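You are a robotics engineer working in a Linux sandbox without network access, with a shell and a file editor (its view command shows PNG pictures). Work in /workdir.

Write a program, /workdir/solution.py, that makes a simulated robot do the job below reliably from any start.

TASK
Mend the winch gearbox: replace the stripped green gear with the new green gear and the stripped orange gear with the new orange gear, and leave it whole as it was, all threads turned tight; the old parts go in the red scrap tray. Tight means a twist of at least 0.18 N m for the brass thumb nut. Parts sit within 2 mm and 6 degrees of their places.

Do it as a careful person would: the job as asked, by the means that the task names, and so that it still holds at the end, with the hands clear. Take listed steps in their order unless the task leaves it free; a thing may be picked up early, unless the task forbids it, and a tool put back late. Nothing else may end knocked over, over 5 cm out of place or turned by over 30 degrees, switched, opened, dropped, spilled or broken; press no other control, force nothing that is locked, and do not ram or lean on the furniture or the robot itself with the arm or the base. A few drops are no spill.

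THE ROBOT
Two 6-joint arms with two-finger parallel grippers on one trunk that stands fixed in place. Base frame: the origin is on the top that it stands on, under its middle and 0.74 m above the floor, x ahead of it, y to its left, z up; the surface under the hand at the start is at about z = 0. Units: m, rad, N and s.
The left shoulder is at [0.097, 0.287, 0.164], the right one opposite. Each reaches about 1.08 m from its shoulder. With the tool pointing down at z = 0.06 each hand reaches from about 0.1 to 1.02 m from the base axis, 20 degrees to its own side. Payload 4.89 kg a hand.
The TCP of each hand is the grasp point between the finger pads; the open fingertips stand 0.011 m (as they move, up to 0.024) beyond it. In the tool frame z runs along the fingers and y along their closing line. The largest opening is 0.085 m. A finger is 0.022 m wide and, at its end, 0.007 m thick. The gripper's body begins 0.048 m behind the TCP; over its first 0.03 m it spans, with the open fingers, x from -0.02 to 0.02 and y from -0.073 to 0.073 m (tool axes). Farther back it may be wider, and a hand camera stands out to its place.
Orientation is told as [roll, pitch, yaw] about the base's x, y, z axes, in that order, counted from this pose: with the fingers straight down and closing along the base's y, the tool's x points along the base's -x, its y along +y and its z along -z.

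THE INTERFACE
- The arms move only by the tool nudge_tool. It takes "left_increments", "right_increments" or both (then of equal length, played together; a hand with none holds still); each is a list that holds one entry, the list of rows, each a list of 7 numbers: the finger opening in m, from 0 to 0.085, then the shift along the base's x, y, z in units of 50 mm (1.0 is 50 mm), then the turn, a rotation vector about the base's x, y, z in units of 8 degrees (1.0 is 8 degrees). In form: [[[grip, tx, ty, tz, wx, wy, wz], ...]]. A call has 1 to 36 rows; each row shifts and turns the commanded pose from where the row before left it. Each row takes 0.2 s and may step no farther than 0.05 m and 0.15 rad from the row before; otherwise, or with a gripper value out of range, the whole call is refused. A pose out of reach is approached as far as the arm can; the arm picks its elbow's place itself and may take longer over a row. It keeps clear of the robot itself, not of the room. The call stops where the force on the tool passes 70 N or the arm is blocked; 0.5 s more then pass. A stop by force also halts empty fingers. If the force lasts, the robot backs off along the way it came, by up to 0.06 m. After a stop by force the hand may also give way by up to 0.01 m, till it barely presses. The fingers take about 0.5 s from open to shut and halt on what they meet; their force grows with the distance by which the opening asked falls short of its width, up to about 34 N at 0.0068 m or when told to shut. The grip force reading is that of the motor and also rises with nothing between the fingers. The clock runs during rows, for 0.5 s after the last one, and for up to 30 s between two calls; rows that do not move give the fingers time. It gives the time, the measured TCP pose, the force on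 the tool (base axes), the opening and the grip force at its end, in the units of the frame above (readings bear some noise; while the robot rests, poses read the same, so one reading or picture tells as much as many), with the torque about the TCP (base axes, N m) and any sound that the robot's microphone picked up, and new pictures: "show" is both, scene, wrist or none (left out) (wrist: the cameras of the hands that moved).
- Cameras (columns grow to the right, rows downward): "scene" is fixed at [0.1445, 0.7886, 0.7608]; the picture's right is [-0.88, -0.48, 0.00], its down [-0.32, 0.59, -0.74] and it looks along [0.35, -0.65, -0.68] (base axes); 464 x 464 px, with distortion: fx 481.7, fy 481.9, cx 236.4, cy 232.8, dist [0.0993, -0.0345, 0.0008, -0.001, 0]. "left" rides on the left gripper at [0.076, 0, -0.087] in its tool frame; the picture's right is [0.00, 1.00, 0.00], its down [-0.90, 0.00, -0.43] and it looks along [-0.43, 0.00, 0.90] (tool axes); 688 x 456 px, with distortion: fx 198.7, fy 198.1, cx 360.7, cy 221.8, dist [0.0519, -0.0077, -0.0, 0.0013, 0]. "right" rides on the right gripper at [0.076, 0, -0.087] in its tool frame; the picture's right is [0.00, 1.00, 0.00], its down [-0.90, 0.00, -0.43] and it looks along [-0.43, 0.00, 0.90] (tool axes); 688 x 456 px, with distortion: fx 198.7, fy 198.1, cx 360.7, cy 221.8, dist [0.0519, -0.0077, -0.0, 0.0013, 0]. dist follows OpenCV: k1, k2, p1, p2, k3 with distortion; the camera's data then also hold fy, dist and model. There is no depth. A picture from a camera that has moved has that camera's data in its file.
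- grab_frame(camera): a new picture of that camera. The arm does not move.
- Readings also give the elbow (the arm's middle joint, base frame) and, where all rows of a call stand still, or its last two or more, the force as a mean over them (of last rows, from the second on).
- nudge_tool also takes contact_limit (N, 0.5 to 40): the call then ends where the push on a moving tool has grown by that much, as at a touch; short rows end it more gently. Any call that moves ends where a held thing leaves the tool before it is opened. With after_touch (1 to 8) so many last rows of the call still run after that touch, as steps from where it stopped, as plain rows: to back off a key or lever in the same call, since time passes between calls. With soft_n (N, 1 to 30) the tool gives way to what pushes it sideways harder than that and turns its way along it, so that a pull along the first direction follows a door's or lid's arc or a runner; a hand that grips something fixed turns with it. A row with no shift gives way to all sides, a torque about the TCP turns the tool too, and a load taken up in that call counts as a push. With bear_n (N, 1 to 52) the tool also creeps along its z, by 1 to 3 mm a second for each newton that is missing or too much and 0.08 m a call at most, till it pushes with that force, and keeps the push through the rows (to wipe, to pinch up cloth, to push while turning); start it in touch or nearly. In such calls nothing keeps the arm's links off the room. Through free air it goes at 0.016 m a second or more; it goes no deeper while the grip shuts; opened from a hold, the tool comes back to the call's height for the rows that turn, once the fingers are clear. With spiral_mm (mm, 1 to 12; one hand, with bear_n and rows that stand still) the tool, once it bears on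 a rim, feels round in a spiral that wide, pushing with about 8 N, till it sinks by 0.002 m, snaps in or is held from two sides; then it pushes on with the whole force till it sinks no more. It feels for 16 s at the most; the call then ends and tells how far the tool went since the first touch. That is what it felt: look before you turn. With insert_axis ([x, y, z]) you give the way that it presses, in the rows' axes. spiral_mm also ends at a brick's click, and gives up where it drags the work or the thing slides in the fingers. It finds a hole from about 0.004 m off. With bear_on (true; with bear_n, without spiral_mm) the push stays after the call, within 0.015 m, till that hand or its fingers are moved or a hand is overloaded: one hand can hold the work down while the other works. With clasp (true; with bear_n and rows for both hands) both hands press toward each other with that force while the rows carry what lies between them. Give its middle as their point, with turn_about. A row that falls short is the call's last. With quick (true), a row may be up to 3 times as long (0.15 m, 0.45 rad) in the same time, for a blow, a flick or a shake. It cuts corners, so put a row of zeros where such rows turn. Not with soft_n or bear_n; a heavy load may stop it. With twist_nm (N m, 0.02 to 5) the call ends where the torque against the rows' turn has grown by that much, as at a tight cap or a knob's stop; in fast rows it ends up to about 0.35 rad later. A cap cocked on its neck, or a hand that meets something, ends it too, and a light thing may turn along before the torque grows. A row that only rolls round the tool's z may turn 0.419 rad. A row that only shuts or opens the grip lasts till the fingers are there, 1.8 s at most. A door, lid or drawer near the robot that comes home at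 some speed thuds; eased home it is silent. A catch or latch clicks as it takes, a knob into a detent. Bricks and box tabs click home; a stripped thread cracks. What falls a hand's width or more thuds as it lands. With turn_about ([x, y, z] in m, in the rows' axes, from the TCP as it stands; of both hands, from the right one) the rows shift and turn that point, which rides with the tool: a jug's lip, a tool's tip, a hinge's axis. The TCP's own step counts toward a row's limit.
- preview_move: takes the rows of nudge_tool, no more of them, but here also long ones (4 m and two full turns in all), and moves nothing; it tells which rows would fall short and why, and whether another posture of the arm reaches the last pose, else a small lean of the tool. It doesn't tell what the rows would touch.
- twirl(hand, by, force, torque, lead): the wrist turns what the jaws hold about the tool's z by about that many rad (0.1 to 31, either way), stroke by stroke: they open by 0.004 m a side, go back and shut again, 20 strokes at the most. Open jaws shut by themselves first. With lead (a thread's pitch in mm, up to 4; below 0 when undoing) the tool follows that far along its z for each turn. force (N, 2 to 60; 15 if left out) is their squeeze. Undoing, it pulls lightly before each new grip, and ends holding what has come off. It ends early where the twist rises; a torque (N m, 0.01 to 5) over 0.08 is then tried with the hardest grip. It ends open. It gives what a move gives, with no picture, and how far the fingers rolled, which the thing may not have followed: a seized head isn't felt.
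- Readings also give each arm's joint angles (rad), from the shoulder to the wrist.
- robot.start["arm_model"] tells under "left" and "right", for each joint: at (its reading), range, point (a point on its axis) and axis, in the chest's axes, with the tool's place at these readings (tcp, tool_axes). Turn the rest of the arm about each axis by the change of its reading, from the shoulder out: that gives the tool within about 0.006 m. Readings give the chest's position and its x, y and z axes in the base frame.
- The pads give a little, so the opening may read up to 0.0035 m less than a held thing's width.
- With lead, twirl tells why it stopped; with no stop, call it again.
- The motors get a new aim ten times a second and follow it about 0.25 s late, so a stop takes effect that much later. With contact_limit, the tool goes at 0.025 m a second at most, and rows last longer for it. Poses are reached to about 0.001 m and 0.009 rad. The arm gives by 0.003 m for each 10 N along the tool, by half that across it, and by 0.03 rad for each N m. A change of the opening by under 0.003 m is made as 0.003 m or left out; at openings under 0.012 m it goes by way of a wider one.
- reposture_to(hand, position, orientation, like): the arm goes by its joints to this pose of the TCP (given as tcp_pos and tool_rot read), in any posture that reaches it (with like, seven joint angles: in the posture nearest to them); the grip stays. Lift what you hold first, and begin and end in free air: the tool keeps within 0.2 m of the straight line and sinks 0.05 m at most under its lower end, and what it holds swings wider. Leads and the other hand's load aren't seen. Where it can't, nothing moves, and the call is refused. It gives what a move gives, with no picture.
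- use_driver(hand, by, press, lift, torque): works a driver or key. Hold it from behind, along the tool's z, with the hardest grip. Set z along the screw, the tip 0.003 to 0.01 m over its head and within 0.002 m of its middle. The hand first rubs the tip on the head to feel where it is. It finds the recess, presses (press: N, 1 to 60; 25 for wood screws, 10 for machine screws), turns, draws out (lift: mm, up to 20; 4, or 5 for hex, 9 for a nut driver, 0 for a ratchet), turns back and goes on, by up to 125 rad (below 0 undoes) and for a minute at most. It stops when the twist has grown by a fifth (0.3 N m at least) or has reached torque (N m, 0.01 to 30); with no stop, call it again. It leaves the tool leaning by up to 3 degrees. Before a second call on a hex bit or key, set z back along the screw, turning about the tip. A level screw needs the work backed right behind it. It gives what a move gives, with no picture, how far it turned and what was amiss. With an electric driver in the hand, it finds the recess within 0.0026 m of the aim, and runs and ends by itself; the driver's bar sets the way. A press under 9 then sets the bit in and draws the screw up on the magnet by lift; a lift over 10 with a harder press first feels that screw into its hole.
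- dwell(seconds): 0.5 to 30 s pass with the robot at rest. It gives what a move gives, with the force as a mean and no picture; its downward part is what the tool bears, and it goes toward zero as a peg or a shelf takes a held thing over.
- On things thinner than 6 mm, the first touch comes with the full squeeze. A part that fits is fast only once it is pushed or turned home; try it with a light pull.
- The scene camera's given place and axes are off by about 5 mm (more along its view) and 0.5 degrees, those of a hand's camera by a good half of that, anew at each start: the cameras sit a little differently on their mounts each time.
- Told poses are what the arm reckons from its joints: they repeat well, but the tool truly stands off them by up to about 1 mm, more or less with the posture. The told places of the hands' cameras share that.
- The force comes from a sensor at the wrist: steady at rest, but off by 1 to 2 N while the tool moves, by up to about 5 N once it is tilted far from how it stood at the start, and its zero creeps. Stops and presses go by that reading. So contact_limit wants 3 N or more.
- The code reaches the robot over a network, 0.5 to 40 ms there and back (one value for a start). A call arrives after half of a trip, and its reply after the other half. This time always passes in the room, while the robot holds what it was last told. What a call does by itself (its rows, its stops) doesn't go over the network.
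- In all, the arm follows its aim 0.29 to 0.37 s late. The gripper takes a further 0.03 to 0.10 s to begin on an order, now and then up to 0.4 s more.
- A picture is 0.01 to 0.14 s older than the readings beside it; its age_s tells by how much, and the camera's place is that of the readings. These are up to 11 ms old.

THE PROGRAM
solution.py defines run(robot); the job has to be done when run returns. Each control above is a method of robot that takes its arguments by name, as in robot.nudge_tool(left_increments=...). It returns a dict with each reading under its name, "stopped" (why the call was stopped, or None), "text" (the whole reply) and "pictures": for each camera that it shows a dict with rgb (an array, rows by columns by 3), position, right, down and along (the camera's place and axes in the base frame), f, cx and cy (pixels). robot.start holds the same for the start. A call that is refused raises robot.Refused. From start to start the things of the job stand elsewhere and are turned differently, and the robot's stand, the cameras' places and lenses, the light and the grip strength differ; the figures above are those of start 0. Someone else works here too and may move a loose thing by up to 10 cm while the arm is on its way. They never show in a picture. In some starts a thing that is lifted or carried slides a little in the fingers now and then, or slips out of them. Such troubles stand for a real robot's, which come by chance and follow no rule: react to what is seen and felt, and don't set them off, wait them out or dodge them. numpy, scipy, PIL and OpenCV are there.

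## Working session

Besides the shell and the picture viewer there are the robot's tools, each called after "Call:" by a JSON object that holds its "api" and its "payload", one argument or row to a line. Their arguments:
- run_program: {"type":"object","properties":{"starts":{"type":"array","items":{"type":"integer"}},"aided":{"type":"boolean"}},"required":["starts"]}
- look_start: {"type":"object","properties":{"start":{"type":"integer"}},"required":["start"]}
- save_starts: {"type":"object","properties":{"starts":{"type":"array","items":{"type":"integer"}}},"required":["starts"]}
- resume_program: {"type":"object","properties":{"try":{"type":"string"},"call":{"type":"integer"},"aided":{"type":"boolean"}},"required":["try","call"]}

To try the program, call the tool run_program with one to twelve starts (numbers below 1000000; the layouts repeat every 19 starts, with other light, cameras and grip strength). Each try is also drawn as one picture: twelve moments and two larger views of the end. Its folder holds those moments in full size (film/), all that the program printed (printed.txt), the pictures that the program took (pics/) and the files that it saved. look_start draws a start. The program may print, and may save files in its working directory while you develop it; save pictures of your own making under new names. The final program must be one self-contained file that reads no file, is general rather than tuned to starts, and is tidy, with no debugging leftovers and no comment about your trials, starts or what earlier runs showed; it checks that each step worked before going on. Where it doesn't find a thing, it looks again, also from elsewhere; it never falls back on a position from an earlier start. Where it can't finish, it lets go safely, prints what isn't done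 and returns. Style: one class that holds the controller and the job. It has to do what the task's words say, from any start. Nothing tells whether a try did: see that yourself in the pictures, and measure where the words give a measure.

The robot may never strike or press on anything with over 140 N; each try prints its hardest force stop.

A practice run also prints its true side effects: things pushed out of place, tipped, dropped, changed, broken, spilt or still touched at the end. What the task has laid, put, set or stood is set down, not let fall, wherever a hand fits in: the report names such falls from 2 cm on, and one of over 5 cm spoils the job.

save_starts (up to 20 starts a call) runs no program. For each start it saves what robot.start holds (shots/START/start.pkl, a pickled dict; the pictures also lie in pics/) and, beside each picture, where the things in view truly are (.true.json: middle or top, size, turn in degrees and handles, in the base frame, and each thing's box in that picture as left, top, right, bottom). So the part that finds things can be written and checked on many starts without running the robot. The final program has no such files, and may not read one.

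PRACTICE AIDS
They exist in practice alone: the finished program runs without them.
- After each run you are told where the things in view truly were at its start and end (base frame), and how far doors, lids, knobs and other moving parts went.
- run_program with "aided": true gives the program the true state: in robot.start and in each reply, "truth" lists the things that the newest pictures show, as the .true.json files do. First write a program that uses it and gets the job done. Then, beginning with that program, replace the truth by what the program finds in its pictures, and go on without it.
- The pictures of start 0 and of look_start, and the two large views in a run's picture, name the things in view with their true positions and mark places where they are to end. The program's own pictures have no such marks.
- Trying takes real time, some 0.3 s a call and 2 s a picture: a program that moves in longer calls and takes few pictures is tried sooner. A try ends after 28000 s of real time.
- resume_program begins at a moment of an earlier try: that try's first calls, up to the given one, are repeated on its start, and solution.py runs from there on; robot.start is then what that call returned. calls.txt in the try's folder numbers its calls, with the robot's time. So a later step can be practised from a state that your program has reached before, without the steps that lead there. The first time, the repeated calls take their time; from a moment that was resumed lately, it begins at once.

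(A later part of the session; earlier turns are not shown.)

View /tmp/m.png

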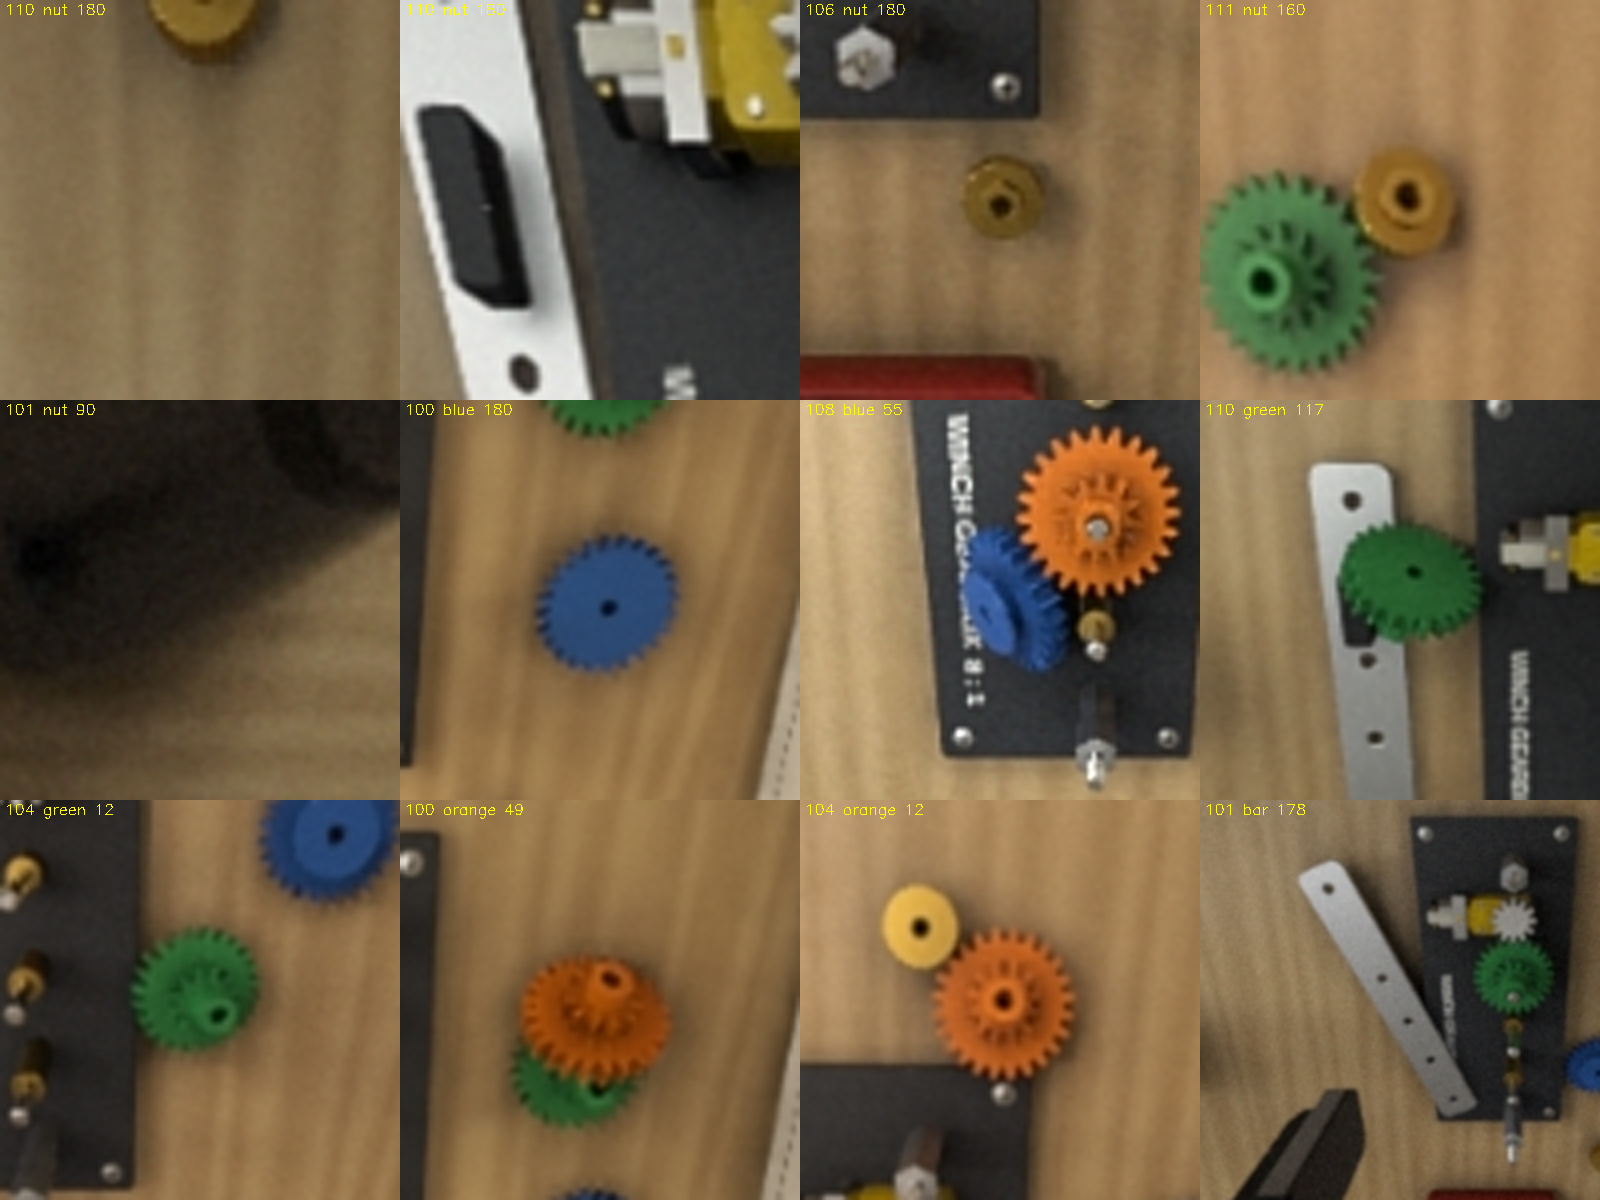

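```bash
cd /workdir && wc -l dev/*.py && sed -n 1,330p dev/main.py
```

```text
    62 dev/base.py
    27 dev/drop.py
    43 dev/geo.py
   932 dev/main.py
   922 dev/main_v1.py
    21 dev/mont.py
    70 dev/rec.py
    44 dev/t_bias.py
    36 dev/t_cal.py
    39 dev/t_hand.py
    42 dev/t_parts.py
    25 dev/t_pres.py
    24 dev/t_survey.py
    20 dev/tab.py
   166 dev/vis.py
    41 dev/vw.py
    28 dev/x_back.py
    22 dev/x_drop.py
  2564 total
"""Mends the winch gearbox: takes it apart, scraps the stripped gears, fits the new ones and builds it up again.

The left hand does the job by its own camera, which it first calibrates on the gearbox. The right hand only
fetches parts that lie too close to the left arm's foot.

A pose is [x, y, z, tilt about x, tilt about y, spin]. A part's origin is the middle of its underside. A hand's
x points away from its camera, its y along the closing line and its z up the fingers. The gearbox's origin is on
the table under the middle of the bar, with x toward the motor's end.

InterruptedError means that a step went wrong and may be tried again, RuntimeError that the job cannot go on.
"""
from types import SimpleNamespace

import cv2
import numpy as np
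from scipy.optimize import least_squares
from scipy.spatial.transform import Rotation


def frame(pose):
    """The 4x4 matrix of a pose."""
    matrix = np.eye(4)
    matrix[:3, :3] = (Rotation.from_rotvec([pose[3], pose[4], 0]) * Rotation.from_rotvec([0, 0, pose[5]])).as_matrix()
    matrix[:3, 3] = pose[:3]
    return matrix


def pose_of(matrix):
    """The pose of a 4x4 matrix."""
    axis = np.cross([0, 0, 1], matrix[:3, 2])
    tilt = axis * np.arctan2(np.linalg.norm(axis), matrix[2, 2]) / max(np.linalg.norm(axis), 1e-12)
    level = Rotation.from_rotvec(-tilt).as_matrix() @ matrix[:3, :3]
    return np.r_[matrix[:3, 3], tilt[:2], np.arctan2(level[1, 0], level[0, 0])]


def at(x=0.0, y=0.0, z=0.0, spin=0.0):
    """An upright pose, or a change of pose."""
    return np.array([x, y, z, 0.0, 0.0, spin])


def apply(matrix, points):
    return np.asarray(points) @ matrix[:3, :3].T + matrix[:3, 3]


def distance(a, b):
    """The distance between two poses or points, seen from above."""
    return np.hypot(a[0] - b[0], a[1] - b[1])


def grid(xs, ys, z=0.0):
    return np.stack(np.broadcast_arrays(np.asarray(xs)[:, None], np.asarray(ys), z), -1)


def edge(corners, tint, count, wall=0.0):
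    """Outline rows (point, outward normal, height of the wall below, tint) along a line with the face on its left."""
    corners = np.asarray(corners, float)
    lengths = np.r_[0, np.cumsum(np.linalg.norm(np.diff(corners, axis=0), axis=1))]
    along = (np.arange(count) + 0.5) / count * lengths[-1]
    points = np.column_stack([np.interp(along, lengths, corners[:, k]) for k in range(3)])
    normals = np.cross(np.diff(corners, axis=0)[np.searchsorted(lengths, along) - 1], [0, 0, 1])
    normals /= np.linalg.norm(normals, axis=1, keepdims=True)
    return np.column_stack([points, normals, np.full(count, wall), np.tile(tint, (count, 1))])


def circle(x, y, z, radius, tint, count, wall=0.0):
    reach = radius / np.cos(np.pi / count)
    corners = [[x + reach * np.cos(a), y + reach * np.sin(a), z] for a in np.linspace(0, 2 * np.pi, count + 1)]
    return edge(corners, tint, count, wall)


def rectangle(x0, x1, y0, y1, z, tint, count, wall=0.0):
    return edge([[x0, y0, z], [x1, y0, z], [x1, y1, z], [x0, y1, z], [x0, y0, z]], tint, count, wall)


def gear_outline(tint, height):
    tooth = [(-0.334, 0.0214), (-0.142, 0.0253), (0.142, 0.0253), (0.334, 0.0214)]
    corners = [[r * np.cos((k + share) * TOOTH_ANGLE), r * np.sin((k + share) * TOOTH_ANGLE), 0.008]
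               for k in range(24) for share, r in tooth]
    return np.vstack([edge(corners + corners[:1], tint, 240), circle(0, 0, height, 0.0033, -tint, 12)])


# The robot.
SIDES = {"left": 1, "right": -1}
FEET = {"left": np.array([0.06, 0.42]), "right": np.array([0.06, -0.42])}
FOOT_ROOM = 0.275
WRIST_OFFSET = 0.134
WIDE_OPEN = 0.085
LOOKOUTS = [at(0.33, 0.0, 0.42), at(0.30, 0.15, 0.42, -0.8), at(0.30, -0.15, 0.42, 0.8), at(0.42, 0.0, 0.42)]
TABLE = grid(np.arange(0.03, 0.66, 0.002), np.arange(-0.6, 0.6, 0.002))

# Tints weigh red, green and blue so that a face comes out brighter than what lies around it.
LIGHT = np.array([1.0, 1.0, 1.0]) / 3
DARK = np.array([-1.0, 0.0, 0.0])
RED = np.array([0.7, -0.7, 0.0])
GREEN = np.array([-0.72, 1.0, -0.28])
ORANGE = np.array([1.0, -0.5, -0.5])
BLUE = np.array([-0.6, -0.3, 0.6])
BRASS = np.array([0.0, 1.0, -1.0])

# The ranges of log(red / green) and log(blue / green), counted from the table's own colour.
COLOURS = {
    "wood": ((-0.12, 0.12), (-0.16, 0.16)),
    "green": ((-9.0, -0.38), (-9.0, 0.25)),
    "orange": ((0.22, 1.0), (-9.0, -0.18)),
    "blue": ((-9.0, -0.35), (0.62, 9.0)),
    "brass": ((-0.15, 0.18), (-9.0, -0.16)),
    "steel": ((-0.33, -0.08), (0.2, 0.55)),
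}

# The gearbox and its parts.
TOOTH_ANGLE = 2 * np.pi / 24
STUD, GREEN_SHAFT, ORANGE_SHAFT, BLUE_SHAFT = 0.0893, 0.0231, -0.0131, -0.0493
PLATE_MIDDLE = at(y=0.012)
PLATE = np.vstack([rectangle(-0.1172, 0.1172, -0.0398, 0.0637, 0.008, DARK, 120, 0.008)]
                  + [circle(x, y, 0.0094, 0.004, LIGHT, 8) for x in (-0.1074, 0.1074) for y in (-0.03, 0.054)])
CLOSED_TOP = np.vstack([circle(x, 0, 0.086, 0.0122, BRASS, 28, 0.0101) for x in (-STUD, STUD)]
                       + [circle(x, 0, 0.086, 0.0032, -LIGHT, 10) for x in (-STUD, STUD)]
                       + [edge([[-s * 0.075, -s * 0.0149, 0.0706], [s * 0.075, -s * 0.0149, 0.0706]], -BRASS, 24, 0.0046)
                          for s in (-1, 1)])
NUT = np.vstack([circle(0, 0, 0.015, 0.0122, BRASS, 36, 0.0101), circle(0, 0, 0.015, 0.0032, -LIGHT, 16)])
BAR = np.vstack([rectangle(-0.1033, 0.1033, -0.0149, 0.0149, 0.0045, -BRASS, 90, 0.0045),
                 rectangle(0.0325, 0.0631, -0.006, 0.006, 0.02, DARK, 20, 0.015)]
                + [circle(x, 0, 0.0045, 0.0036, BRASS - LIGHT, 10)
                   for x in (-STUD, BLUE_SHAFT, ORANGE_SHAFT, GREEN_SHAFT, STUD)])
THREAD_TOP = 0.077
STROKE = np.radians(84)
STROKE_RISE = 0.001 * STROKE / (2 * np.pi)
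ENOUGH_TWIST, WANTED_TWIST = 0.20, 0.25

# The scrap tray, and the leaflet that leans back from its origin, the middle of its lower edge.
TRAY_HALF, TRAY_RIM, TRAY_FLOOR = np.array([0.085, 0.06]), 0.03, 0.004
TRAY = rectangle(-TRAY_HALF[0], TRAY_HALF[0], -TRAY_HALF[1], TRAY_HALF[1], TRAY_RIM, RED, 48, TRAY_RIM)
LEAFLET_HALF, LEAFLET_TOP, LEAFLET_LEAN = 0.21, 0.265, 0.51
LEAFLET = edge([[z * LEAFLET_LEAN, s * LEAFLET_HALF, z] for s, z in ((1, 0.1), (1, 0), (-1, 0), (-1, 0.1))], -BRASS, 36)


def new_part(name, kind, colour, outline, half, height, width, hold, seat, pin_top, sound=True):
    """half and height give its size, width and hold the opening and the hand's pose on it, seat its place in the gearbox."""
    return SimpleNamespace(name=name, kind=kind, colour=colour, outline=outline, half=np.array(half), height=height,
                           width=width, hold=hold, seat=seat, pin_top=pin_top, sound=sound, pose=None, grasp=None)


def new_gear(name, colour, sound=True):
    tint, height, width, hold, shaft, foot = {
        "green": (GREEN, 0.034, 0.013, 0.0425, GREEN_SHAFT, 0.031),
        "orange": (ORANGE, 0.025, 0.013, 0.0415, ORANGE_SHAFT, 0.040),
        "blue": (BLUE, 0.016, 0.029, 0.0325, BLUE_SHAFT, 0.049),
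    }[colour]
    return new_part(name, "gear", colour, gear_outline(tint, height), (0.0255, 0.0255), height, width, at(z=hold),
                    at(shaft, 0, foot, np.pi), 0.074, sound)


def new_nut(name, stud):
    return new_part(name, "nut", "brass", NUT, (0.0125, 0.0125), 0.015, 0.025, at(z=0.0265),
                    at(stud, 0, 0.071, np.pi), 0.084)


def new_bar(name):
    return new_part(name, "bar", "steel", BAR, (0.1033, 0.015), 0.02, 0.012, at(0.0478, 0, 0.0315), at(z=0.066), 0.084)


def finger_tip(opening):
    """The fingertips' z in the hand."""
    return -np.interp(opening, [0.025, 0.052, 0.085], [0.0237, 0.0205, 0.0107])


class GearboxMender:
    def __init__(self, robot):
        self.robot, self.reading = robot, robot.start
        self.hand = self.aim = self.grip = self.held = None
        self.eyes, self.overview = {}, None
        self.gearbox = self.tray = self.leaflet = None
        self.taken_spots, self.taken_slots = [], []
        self.nuts = [new_nut("the first nut", STUD), new_nut("the second nut", -STUD)]
        self.bar = new_bar("the bearing bar")
        self.blue = new_gear("the blue gear", "blue")
        self.old_gears = [new_gear(f"the stripped {colour} gear", colour, sound=False) for colour in ("orange", "green")]
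        self.new_gears = [new_gear(f"the new {colour} gear", colour) for colour in ("green", "orange")]
        self.parts = [*self.nuts, self.bar, self.blue, *self.old_gears, *self.new_gears]

    # ---- Moving the working hand ----

    def read(self, name):
        return np.asarray(self.reading[f"{self.hand}_{name}"])

    def unwound(self, pose):
        """The same pose of the hand, with its spin counted within the wrist's range."""
        x, y = pose[:2] - FEET[self.hand]
        middle = np.arctan2(y, x) + SIDES[self.hand] * np.arcsin(min(WRIST_OFFSET / np.hypot(x, y), 1))
        return np.r_[pose[:5], middle + (pose[5] - middle + np.pi) % (2 * np.pi) - np.pi]

    def tool(self):
        """The hand's measured pose."""
        matrix = frame(at(*self.read("tcp_pos")))
        matrix[:3, :3] = Rotation.from_euler("xyz", self.read("tool_rot")).as_matrix()
        return self.unwound(pose_of(matrix))

    def rows(self, waypoints, step, turn):
        """The increments that lead from the present aim through (pose, opening) waypoints."""
        rows, here = [], self.aim
        for pose, grip in waypoints:
            count = int(max(np.linalg.norm((pose - here)[:3]) / step, np.linalg.norm((pose - here)[3:]) / turn)) + 1
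            frames = [frame(between) for between in np.linspace(here, pose, count + 1)]
            for a, b in zip(frames, frames[1:]):
                turned = Rotation.from_matrix(b[:3, :3] @ a[:3, :3].T).as_rotvec(degrees=True)
                rows.append(np.r_[grip, (b[:3, 3] - a[:3, 3]) / 0.05, turned / 8].tolist())
            here = pose
        return rows

    def play(self, waypoints, step=0.04, turn=0.13, **options):
        """Goes through (pose, opening) waypoints and tells whether the move was stopped."""
        rows = self.rows(waypoints, step, turn)
        for first in range(0, len(rows), 36):
            self.reading = self.robot.nudge_tool(**{f"{self.hand}_increments": [rows[first:first + 36]]}, **options)
            if self.reading["stopped"]:
                break
        stopped = self.reading["stopped"] or ""
        goal, self.grip = waypoints[-1]
        miss = self.tool() - goal
        if stopped or "bear_n" in options or np.linalg.norm(miss[:3]) > 0.003 or np.linalg.norm(miss[3:]) > 0.03:
            self.aim = goal + miss
        elif self.held or self.read("grasp_force") < 5:
            self.aim = goal + 0.4 * miss
        else:
            self.aim = goal
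        if self.held and ("left the tool" in stopped or self.read("opening") < self.held.width - 0.005):
            part, self.held = self.held, None
            part.pose = self.carried(part) * [1, 1, 0, 0, 0, 1]
            raise InterruptedError(f"{part.name} slipped out of the fingers")
        return bool(stopped)

    def move(self, *poses, **options):
        return self.play([(pose, self.grip) for pose in poses], **options)

        self.play([(self.aim, opening)])

    def touch(self, rise, force=5):
        """Goes straight up or down, slowly, and tells whether that met resistance."""
        return self.move(self.aim + at(z=rise), step=0.003, contact_limit=force)

    def take_hand(self, hand):
        self.hand = hand
        self.aim, self.grip = self.tool(), WIDE_OPEN

    def swing(self):
        """The way of the working arm round its own foot, from beside the work to where it is out of the other's way."""
        angles = SIDES[self.hand] * np.radians([0, 35, 70, 105, 140])
        return [at(*FEET[self.hand] + 0.36 * np.array([np.cos(angle), np.sin(angle)]), z, angle)
                for angle, z in zip(angles, np.linspace(0.42, 0.6, len(angles)))]

    def change_to(self, hand):
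        """Swings the working arm away and the other one in."""
        self.travel(self.swing()[0], WIDE_OPEN)
        blocked = self.move(*self.swing()[1:])
        self.take_hand(hand)
        if blocked or self.move(*self.swing()[-2::-1]):
            raise RuntimeError("an arm is blocked")
        if hand not in self.eyes:
            self.calibrate(self.first_look())

    # ---- Keeping clear of things ----

    def ground(self, points, margin, without=None):
        """The height of what is known to stand within a margin of each point."""
        blocks = [(frame(part.pose), part.half, part.pose[2] + part.height)
                  for part in self.parts if part.pose is not None and part is not self.held and part is not without]
        if self.gearbox is not None:
            blocks += [(self.gearbox @ frame(PLATE_MIDDLE), (0.118, 0.052), 0.04), (self.gearbox, (0.1, 0.012), 0.085)]
        if self.tray is not None:
            blocks.append((frame(self.tray), TRAY_HALF, TRAY_RIM))
        heights = np.zeros(points.shape[:-1])
        for matrix, half, top in blocks:
            inside = np.all(np.abs(apply(np.linalg.inv(matrix), points)[..., :2]) < np.add(half, margin), -1)
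            heights = np.maximum(heights, inside * top)
        if self.leaflet is not None:
            local = apply(np.linalg.inv(self.leaflet), points)
            face = np.clip((local[..., 0] + margin) / LEAFLET_LEAN, 0, LEAFLET_TOP)
            heights = np.maximum(heights, (np.abs(local[..., 1]) < LEAFLET_HALF + margin) * face)
        return heights

    @staticmethod
    def footprint(part):
        xs, ys = (np.linspace(-half, half, int(half / 0.008) + 2) for half in part.half)
        return grid(xs, ys).reshape(-1, 3)

    def clearance(self, pose, opening, margin, load=None, without=None):
        """How far the hand at a pose, with its load, stays above the things below it."""
        tip, half = finger_tip(opening), opening / 2
        corners = [(0.011, half + 0.007, tip), (0.014, half + 0.02, 0.01), (0.02, half + 0.035, 0.03),
                   (0.02, 0.075, 0.048), (0.045, 0.045, 0.08), (0.07, 0.07, 0.2)]
        points = [(a * x, b * y, z) for x, y, z in corners for a in (-1, 1) for b in (-1, 1)]
        points += [(0, 0, tip), (-0.06, 0, 0.065), (-0.1, -0.025, 0.07), (-0.1, 0.025, 0.07)]
        if load:
            points = np.vstack([points, apply(frame(load.grasp), self.footprint(load))])
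        points = apply(frame(pose), points)
        return np.min(points[:, 2] - self.ground(points, margin, without))

    def route(self, goal, opening):
        """Poses that lead to the goal round the arm's foot and over all that stands in the way."""
        count = int(max(distance(self.aim, goal) / 0.025, abs(goal[5] - self.aim[5]) / 0.12)) + 2
        path = np.linspace(self.aim, goal, count)
        outward = path[1:-1, :2] - FEET[self.hand]
        path[1:-1, :2] += outward * np.maximum(FOOT_ROOM / np.linalg.norm(outward, axis=1, keepdims=True) - 1, 0)
        if distance(self.aim, goal) > 0.005 or count > 2:
            if self.held:
                path[1:-1, 2] = path[:, 2].min()
            width = self.held.width if self.held else opening
            lowest = path[:, 2] + [0.015 - self.clearance(pose, width, 0.015, self.held) for pose in path]
            slope = 0.025 * np.abs(np.subtract.outer(np.arange(count), np.arange(count)))
            path[:, 2] = np.max(np.maximum(path[:, 2], lowest) - slope, axis=1)
        return [np.r_[self.aim[:2], path[0, 2], self.aim[3:]], *path[1:], goal]

    def travel(self, goal, opening=None):
        goal = self.unwound(goal)
        opening = self.grip if opening is None else opening
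        first, *rest = self.route(goal, opening)
        waypoints = [(first, self.grip)] + [(pose, opening) for pose in rest]
        stopped = self.play(waypoints, step=0.02 if self.held else 0.04)
        if stopped or np.linalg.norm((self.tool() - goal)[:3]) > 0.01:
            raise InterruptedError("the hand did not get to where it was sent")

    def reachable(self, goal):
        if distance(goal, FEET[self.hand]) < FOOT_ROOM:
            return False
        goal = self.unwound(goal)
        way = self.route(goal + at(z=0.04), self.grip)
        rows = self.rows([(pose, self.grip) for pose in way[::len(way) // 30 + 1] + [goal]], 1.0, 1.0)
        return "every row is in reach" in self.robot.preview_move(**{f"{self.hand}_increments": [rows]})
```

```bash
cd /workdir && sed -n 330,660p dev/main.py
```

```text
    # ---- Seeing ----

    def look(self):
        """A picture of the working hand's camera, its colours counted from the table's."""
        self.move(self.aim)
        picture = self.robot.grab_frame(camera=self.hand)["pictures"][self.hand]
        view = SimpleNamespace(rgb=cv2.GaussianBlur(picture["rgb"].astype(np.float32), (0, 0), 0.6), lens=picture,
                               hand=frame(self.tool()), opening=self.read("opening"), eye=self.eyes.get(self.hand))
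        if view.eye is None:
            camera = frame(at(*picture["position"]))
            axes = np.column_stack([picture["right"], picture["down"], picture["along"]])
            camera[:3, :3] = Rotation.from_matrix(axes).as_matrix()
            view.eye = self.eyes[self.hand] = SimpleNamespace(mount=np.linalg.inv(view.hand) @ camera)
            view.eye.white = np.median(self.sample(view, self.project(view, TABLE[30:200:4, 100:500:4])), axis=(0, 1))
        view.rgb /= view.eye.white
        return view

    @staticmethod
    def project(view, points, mount=None):
        camera = view.hand @ (view.eye.mount if mount is None else mount)
        local = (points - camera[:3, 3]) @ camera[:3, :3]
        depth = np.maximum(local[..., 2], 1e-3)
        x, y = local[..., 0] / depth, local[..., 1] / depth
        r2 = np.minimum(x * x + y * y, 6.0)
        k1, k2, p1, p2, k3 = view.lens["dist"]
        radial = 1 + r2 * (k1 + r2 * (k2 + r2 * k3))
        u = x * radial + 2 * p1 * x * y + p2 * (r2 + 2 * x * x)
        v = y * radial + p1 * (r2 + 2 * y * y) + 2 * p2 * x * y
        return np.stack([view.lens["f"] * u + view.lens["cx"], view.lens["fy"] * v + view.lens["cy"]], -1)

    @staticmethod
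    def sample(view, pixels):
        return cv2.remap(view.rgb, pixels.astype(np.float32), None, cv2.INTER_LINEAR, borderMode=cv2.BORDER_REPLICATE)

    def visible(self, view, points):
        """Which points lie inside the picture and not behind the gripper."""
        pixels = self.project(view, points)
        seen = np.all((pixels > 3) & (pixels < np.array(view.rgb.shape[1::-1]) - 4), -1)
        eye = view.eye.mount[:3, 3]
        ray = apply(np.linalg.inv(view.hand), points) - eye
        for side in (-0.012, 0.012):
            share = (side - eye[0]) / np.maximum(ray[..., 0], 1e-6)
            y = np.abs(eye[1] + share * ray[..., 1]) - view.opening / 2
            z = eye[2] + share * ray[..., 2] - finger_tip(view.opening)
            finger = (z > -0.002) & (y > -0.001) & (y < 0.012 + 1.1 * z)
            seen &= (share > 1) | ~(finger | (z > 0.055))
        return seen

    def shows(self, view, points, colour):
        """Which points of a grid are seen in a colour, leaving out what is printed on the leaflet."""
        red, green, blue = np.moveaxis(np.log(self.sample(view, self.project(view, points)) + 0.04), -1, 0)
        seen = self.visible(view, points)
        for ratio, (low, high) in zip((red - green, blue - green), COLOURS[colour]):
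            seen &= (low < ratio) & (ratio < high)
        local = np.linalg.inv(self.leaflet)
        eye, ends = apply(local @ view.hand, view.eye.mount[:3, 3]), apply(local, points)
        before, behind = eye @ [-1, 0, LEAFLET_LEAN], ends @ [1, 0, -LEAFLET_LEAN] + 0.005
        crossing = eye[1] + (ends[..., 1] - eye[1]) * before / np.maximum(before + behind, 1e-6)
        return seen & ~((behind > 0) & (np.abs(crossing) < LEAFLET_HALF + 0.005))

    @staticmethod
    def silhouette(view, outline, matrix):
        """The outline's points in its own frame, moved to the foot of every wall that faces the camera."""
        eye = apply(np.linalg.inv(matrix) @ view.hand, view.eye.mount[:3, 3])
        facing = np.sum((eye - outline[:, :3]) * outline[:, 3:6], 1) > 0
        return outline[:, :3] - np.outer(facing * outline[:, 6], [0, 0, 1])

    def scan(self, view, outline, poses, reach, step, parent=np.eye(4)):
        """Shifts the outline about each pose; gives the best share of it that lies on edges of its tint, and where."""
        axes = [np.arange(-int(r / step), int(r / step) + 1) * step for r in reach]
        shifts = np.stack(np.meshgrid(*axes), -1).reshape(-1, 3)
        best = (-np.inf, None)
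        for pose in poses:
            matrix = parent @ frame(pose)
            points = apply(matrix, self.silhouette(view, outline, matrix)) + (shifts @ parent[:3, :3].T)[:, None]
            across = step * outline[:, 3:6] @ matrix[:3, :3].T
            inside, outside = (self.sample(view, self.project(view, points + side * across)) for side in (-1, 1))
            votes = np.clip(np.sum((inside - outside) * outline[:, 7:], -1) / 0.15, -1, 1)
            seen = self.visible(view, points)
            scores = np.sum(votes * seen, 1) / np.maximum(seen.sum(1), 0.4 * len(outline))
            if scores.max() > best[0]:
                best = (scores.max(), pose + at(*shifts[scores.argmax()]))
        return best

    def edges(self, view, outline, matrix, reach):
        """The outline's points that have an edge of their tint within some pixels, with its normal and its place."""
        local = self.silhouette(view, outline, matrix)
        points = apply(matrix, local)
        pixels = self.project(view, points)
        outward = outline[:, 3:6] @ matrix[:3, :3].T
        along = self.project(view, points + 1e-4 * np.cross(matrix[:3, 2], outward)) - pixels
        normals = along[:, ::-1] * [1, -1] / np.linalg.norm(along, axis=1, keepdims=True)
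        normals *= np.sign(np.sum(normals * (self.project(view, points + 1e-4 * outward) - pixels), 1))[:, None]
        offsets = np.arange(-reach - 1, reach + 1.01, 0.5)
        profile = self.sample(view, pixels[:, None] + offsets[:, None] * normals[:, None])
        drop = profile[:, :-2] - profile[:, 2:]
        strength = np.linalg.norm(drop, axis=2)
        left, middle, right = strength[:, :-2], strength[:, 1:-1], strength[:, 2:]
        tinted = np.sum(drop[:, 1:-1] * outline[:, None, 7:], 2) > 0.008
        usable = (middle > left) & (middle >= right) & (middle > 0.03) & tinted
        offsets = offsets[2:-2] + 0.25 * (right - left) / np.maximum(2 * middle - left - right, 1e-9)
        merit = usable * np.sqrt(middle) * np.exp(-0.5 * (offsets / reach) ** 2)
        rows, best = np.arange(len(points)), merit.argmax(1)
        keep = usable[rows, best] & self.visible(view, points)
        return local[keep], normals[keep], (pixels + offsets[rows, best, None] * normals)[keep]

    def fit(self, views, outline, pose, slack, parent=np.eye(4), mount_slack=np.zeros(6), reaches=(3, 2, 1.5)):
        """Draws the outline onto the views' edges; gives the share of it that matches them, and its pose.

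        The slacks tell how far the pose and the camera's mount may be off; a mount with slack is corrected too.
        """
        eye, slack = views[0].eye, np.r_[slack, mount_slack]
        free, first_mount = slack > 0, eye.mount

        def unpack(values):
            change = np.zeros(12)
            change[free] = values * slack[free]
            return pose + change[:6], first_mount @ frame(change[6:])

        def misses(values):
            tried, mount = unpack(values)
            matrix = parent @ frame(tried)
            return np.concatenate([np.sum((self.project(view, apply(matrix, local), mount) - pixels) * normals, 1)
                                   for view, (local, normals, pixels) in zip(views, found)] + [values / 2])

        values, fitted = np.zeros(free.sum()), pose
        for reach in reaches:
            found = [self.edges(view, outline, parent @ frame(fitted), reach) for view in views]
            values = least_squares(misses, values, loss="cauchy", f_scale=reach / 4, max_nfev=15).x
            fitted, eye.mount = unpack(values)
        seen = sum(self.visible(view, apply(parent @ frame(fitted), outline[:, :3])).sum() for view in views)
        return np.sum(np.abs(misses(values)[:-len(values)]) < 0.6) / max(seen, len(outline) / 4), fitted

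    # ---- Finding things ----

    def look_out(self):
        """Views of the whole table, from one place after another."""
        for lookout in LOOKOUTS:
            self.travel(lookout, None if self.held else WIDE_OPEN)
            yield self.look()

    def first_look(self):
        """Finds the leaflet and the gearbox, and gives the view that shows them."""
        for view in self.look_out():
            if self.find_leaflet(view) and (self.gearbox is not None or self.find_gearbox(view)):
                return view
        raise RuntimeError("the gearbox and its leaflet were not found")

    def find_leaflet(self, view):
        poses = [at(0.48, spin=spin) for spin in np.radians(np.arange(-40, 41, 4))]
        score, pose = self.scan(view, LEAFLET, poses, (0.2, 0.35, 0), 0.01)
        if score > 0.5:
            self.leaflet = frame(self.fit([view], LEAFLET, pose, at(0.01, 0.01, 0, 0.05))[1])
        return self.leaflet is not None

    def find_gearbox(self, view):
        poses = [at(0.33, spin=spin) for spin in np.radians(np.arange(0, 180, 6))]
        _, middle = self.scan(view, rectangle(-0.118, 0.118, -0.052, 0.052, 0.006, DARK, 24), poses, (0.2, 0.35, 0), 0.01)
        poses = [pose_of(frame(middle + at(spin=spin)) @ frame(-PLATE_MIDDLE))
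                 for spin in np.radians(np.add.outer([0, 180], [-4, -2, 0, 2, 4])).flat]
        whole = np.vstack([PLATE, CLOSED_TOP])
        score, pose = self.scan(view, whole[::2], poses, (0.012, 0.012, 0), 0.003)
        if score > 0.65:
            self.gearbox = frame(self.fit([view], whole, pose, at(0.01, 0.01, 0, 0.05))[1])
        return self.gearbox is not None

    def calibrate(self, overview):
        """Looks at the gearbox from all sides; corrects the camera's mount by that, and gives the gearbox's pose."""
        whole = all(nut.pose is None or self.on_pin(nut) for nut in self.nuts)
        outline = np.vstack([PLATE, CLOSED_TOP]) if whole else PLATE
        views, pose = [overview], pose_of(self.gearbox)
        for x, z, spin in ((0, 0.25, -90), (0.09, 0.13, 0), (-0.03, 0.13, 0), (-0.09, 0.13, 180), (0.09, 0.13, 180)):
            self.travel(pose_of(self.gearbox @ frame(at(x, 0, z, np.radians(spin)))))
            views.append(self.look())
        for count, reaches in ((2, (4, 3, 2)), (len(views), (10, 7, 5, 3, 2, 1.5))):
            quality, pose = self.fit(views[:count], outline, pose, at(0.01, 0.01, 0, 0.05),
                                     mount_slack=[0.004] * 3 + [0.005] * 3, reaches=reaches)
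        if quality < 0.6:
            raise RuntimeError("the pictures of the gearbox do not agree")
        return pose

    def find_tray(self, view):
        """Looks for the tray, near its last place if it has one."""
        if self.tray is None:
            middle, reach, spins = at(0.32), (0.22, 0.55, 0), np.arange(0, 180, 6)
        else:
            middle, reach, spins = self.tray, (0.13, 0.13, 0), np.arange(-48, 49, 6)
        score, pose = self.scan(view, TRAY, [middle + at(spin=spin) for spin in np.radians(spins)], reach, 0.008)
        if score > 0.6:
            self.tray = self.fit([view], TRAY, pose, at(0.01, 0.01, 0, 0.05), reaches=(8, 5, 3, 2))[1]
        return score > 0.6

    def seat(self, part, foot=None):
        """The part's pose on its pin: at home, or with its underside at some height."""
        pose = pose_of(self.gearbox @ frame(part.seat))
        return pose if foot is None else np.r_[pose[:2], foot, pose[3:]]

    def on_pin(self, part):
        return part.pose is not None and distance(part.pose, self.seat(part)) < 0.006

    def in_tray(self, part):
        return bool(np.all(np.abs(apply(np.linalg.inv(frame(self.tray)), part.pose[:3])[:2]) < TRAY_HALF - 0.02))

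    @staticmethod
    def phases(part, pose):
        """The pose with each of the turns that look different on a gear."""
        return [pose + at(spin=k / 6 * TOOTH_ANGLE) for k in range(6 if part.kind == "gear" else 1)]

    @staticmethod
    def convincing(part, quality):
        return quality > (0.55 if part.sound else 0.35)

    def spot(self, view, part):
        """Takes the patch of the part's colour that fits it best as its rough place; tells whether there is one."""
        points = TABLE + [0, 0, 0.008]
        mask = cv2.morphologyEx(self.shows(view, points, part.colour).astype(np.uint8), cv2.MORPH_CLOSE, np.ones((3, 3)))
        _, _, stats, middles = cv2.connectedComponentsWithStats(mask)
        eye = apply(view.hand, view.eye.mount[:3, 3])
        others = [other.pose[:3] for other in self.parts
                  if other is not part and other.colour == part.colour and other.pose is not None]
        others = [eye + (place - eye) * eye[2] / (eye[2] - place[2]) for place in others]
        places = []
        for area, (column, row) in zip(stats[1:, cv2.CC_STAT_AREA], middles[1:]):
            place = points[round(row), round(column)]
            share = area * 0.002 ** 2 / (np.pi * part.half.prod())
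            on_plate = np.all(np.abs(apply(np.linalg.inv(self.gearbox @ frame(PLATE_MIDDLE)), place)[:2]) < (0.118, 0.052))
            if 0.35 < share < 3 and not on_plate and all(distance(place, other) > 0.03 for other in others):
                places.append((abs(np.log(share)), *place[:2]))
        for _, x, y in sorted(places):
            score, pose = 1.0, at(x, y)
            if part.kind == "bar":
                poses = [at(x, y, spin=spin) for spin in np.radians(np.arange(0, 360, 4))]
                score, pose = self.scan(view, part.outline[::2], poses, (0.05, 0.05, 0), 0.004)
            if score > 0.6:
                part.pose = pose
                return True
        return False

    def search(self, part):
        if not any(self.spot(view, part) for view in self.look_out()):
            raise RuntimeError(f"{part.name} was not found")

    def measure(self, view, part):
        """Measures a part that stands near its expected pose; tells whether it does."""
        poses = self.phases(part, part.pose)
        if part.kind == "bar":
            poses = [part.pose + at(spin=spin) for spin in np.radians(np.arange(-6, 7))]
        _, pose = self.scan(view, part.outline[::2], poses, (0.012, 0.012, 0), 0.001)
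        quality, pose = self.fit([view], part.outline, pose, at(0.003, 0.003, 0, 0.05))
        if self.convincing(part, quality):
            part.pose = pose
        return self.convincing(part, quality)

    def measure_on_pin(self, part):
        """Looks at the part's pin from above and measures how high the part sits; tells whether it is there."""
        self.travel(self.holding(part, self.seat(part, max(part.pose[2], part.seat[2]) + 0.04)), part.width + 0.018)
        view, span = self.look(), (part.pin_top - part.seat[2]) / 2
        poses = self.phases(part, self.seat(part, part.seat[2] + span))
        _, pose = self.scan(view, part.outline[::2], poses, (0, 0, span + 0.001), 0.001)
        _, centred = self.fit([view], part.outline, pose, at(0, 0, 0.003, 0.05 * (part.kind == "gear")))
        quality, free = self.fit([view], part.outline, centred, at(0.001, 0.001, 0.003, 0.05))
        foot = (centred[2] + free[2]) / 2
        if self.convincing(part, quality):
            part.pose = self.seat(part, foot if foot > part.seat[2] + (0.003 if part.kind == "gear" else 0.0016) else None)
        elif not self.spot(view, part):
            self.search(part)
        return self.convincing(part, quality)

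    def at_home(self, part):
        return self.measure_on_pin(part) and part.pose[2] < part.seat[2] + 0.001

    def inspect(self, part):
        """Measures how the held part sits in the fingers."""
        view = self.look()
        _, pose = self.scan(view, part.outline[::2], self.phases(part, part.grasp), (0.006, 0.001, 0.006), 0.001, view.hand)
        quality, pose = self.fit([view], part.outline, pose, at(0.003, 0.003, 0.003, 0.05), view.hand)
        _, tilted = self.fit([view], part.outline, pose, [0.003, 0.003, 0.003, 0, 0.1, 0.05], view.hand)
        if abs(tilted[4] - pose[4]) > 0.05:
            pose = tilted
        if self.convincing(part, quality):
            part.grasp = pose

    # ---- Handling parts ----

    def holding(self, part, pose, turn=0.0):
        """The hand's pose for a fresh grip on a part that has this pose."""
        return self.unwound(pose_of(frame(pose) @ frame(part.hold + at(spin=turn))))

    def carrying(self, part, pose):
        """The hand's pose that gives the held part this pose; of a round part the spin is taken as the hand's."""
        grasp = part.grasp if part.kind == "bar" else part.grasp * [1, 1, 1, 1, 1, 0]
        return self.unwound(pose_of(frame(pose) @ np.linalg.inv(frame(grasp))))

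    def carried(self, part):
        """The held part's pose."""
        return pose_of(frame(self.tool()) @ frame(part.grasp))

    def choose_grip(self, part):
        """The hand's pose on a loose part that is in reach and clear of the things around it, or None."""
        if part.kind == "bar":
            grips = [self.holding(part, part.pose, turn) for turn in (0, np.pi)]
        else:
            turns = np.radians(sorted(range(-165, 181, 15), key=abs))
            grips = [self.holding(part, np.r_[part.pose[:5], self.seat(part)[5]], turn) for turn in turns]
        for margin in (0.015, 0.005, 0.0):
            for grip in grips:
                if self.clearance(grip, part.width + 0.02, margin, without=part) > 0 and self.reachable(grip):
                    return grip
        return None

    def go_round(self, part, grip):
        """Lowers the open fingers to either side of the part."""
        self.move(grip + at(z=0.02))
        if self.touch(grip[2] - self.aim[2]):
            self.move(self.aim + at(z=0.03))
            raise InterruptedError(f"the fingers met something on their way down to {part.name}")

    def close_on(self, part, grip):
        self.set_grip(0.0)
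        if abs(self.read("opening") - part.width) > 0.003:
            self.set_grip(part.width + 0.018)
            self.move(self.aim + at(z=0.03))
            raise InterruptedError(f"the fingers did not get hold of {part.name}")
        hand = np.r_[grip[:2], self.tool()[2], grip[3:]]
        self.held, part.grasp = part, pose_of(np.linalg.inv(frame(hand)) @ frame(part.pose))

    def take(self, part, grip):
        self.go_round(part, grip)
        self.close_on(part, grip)
```

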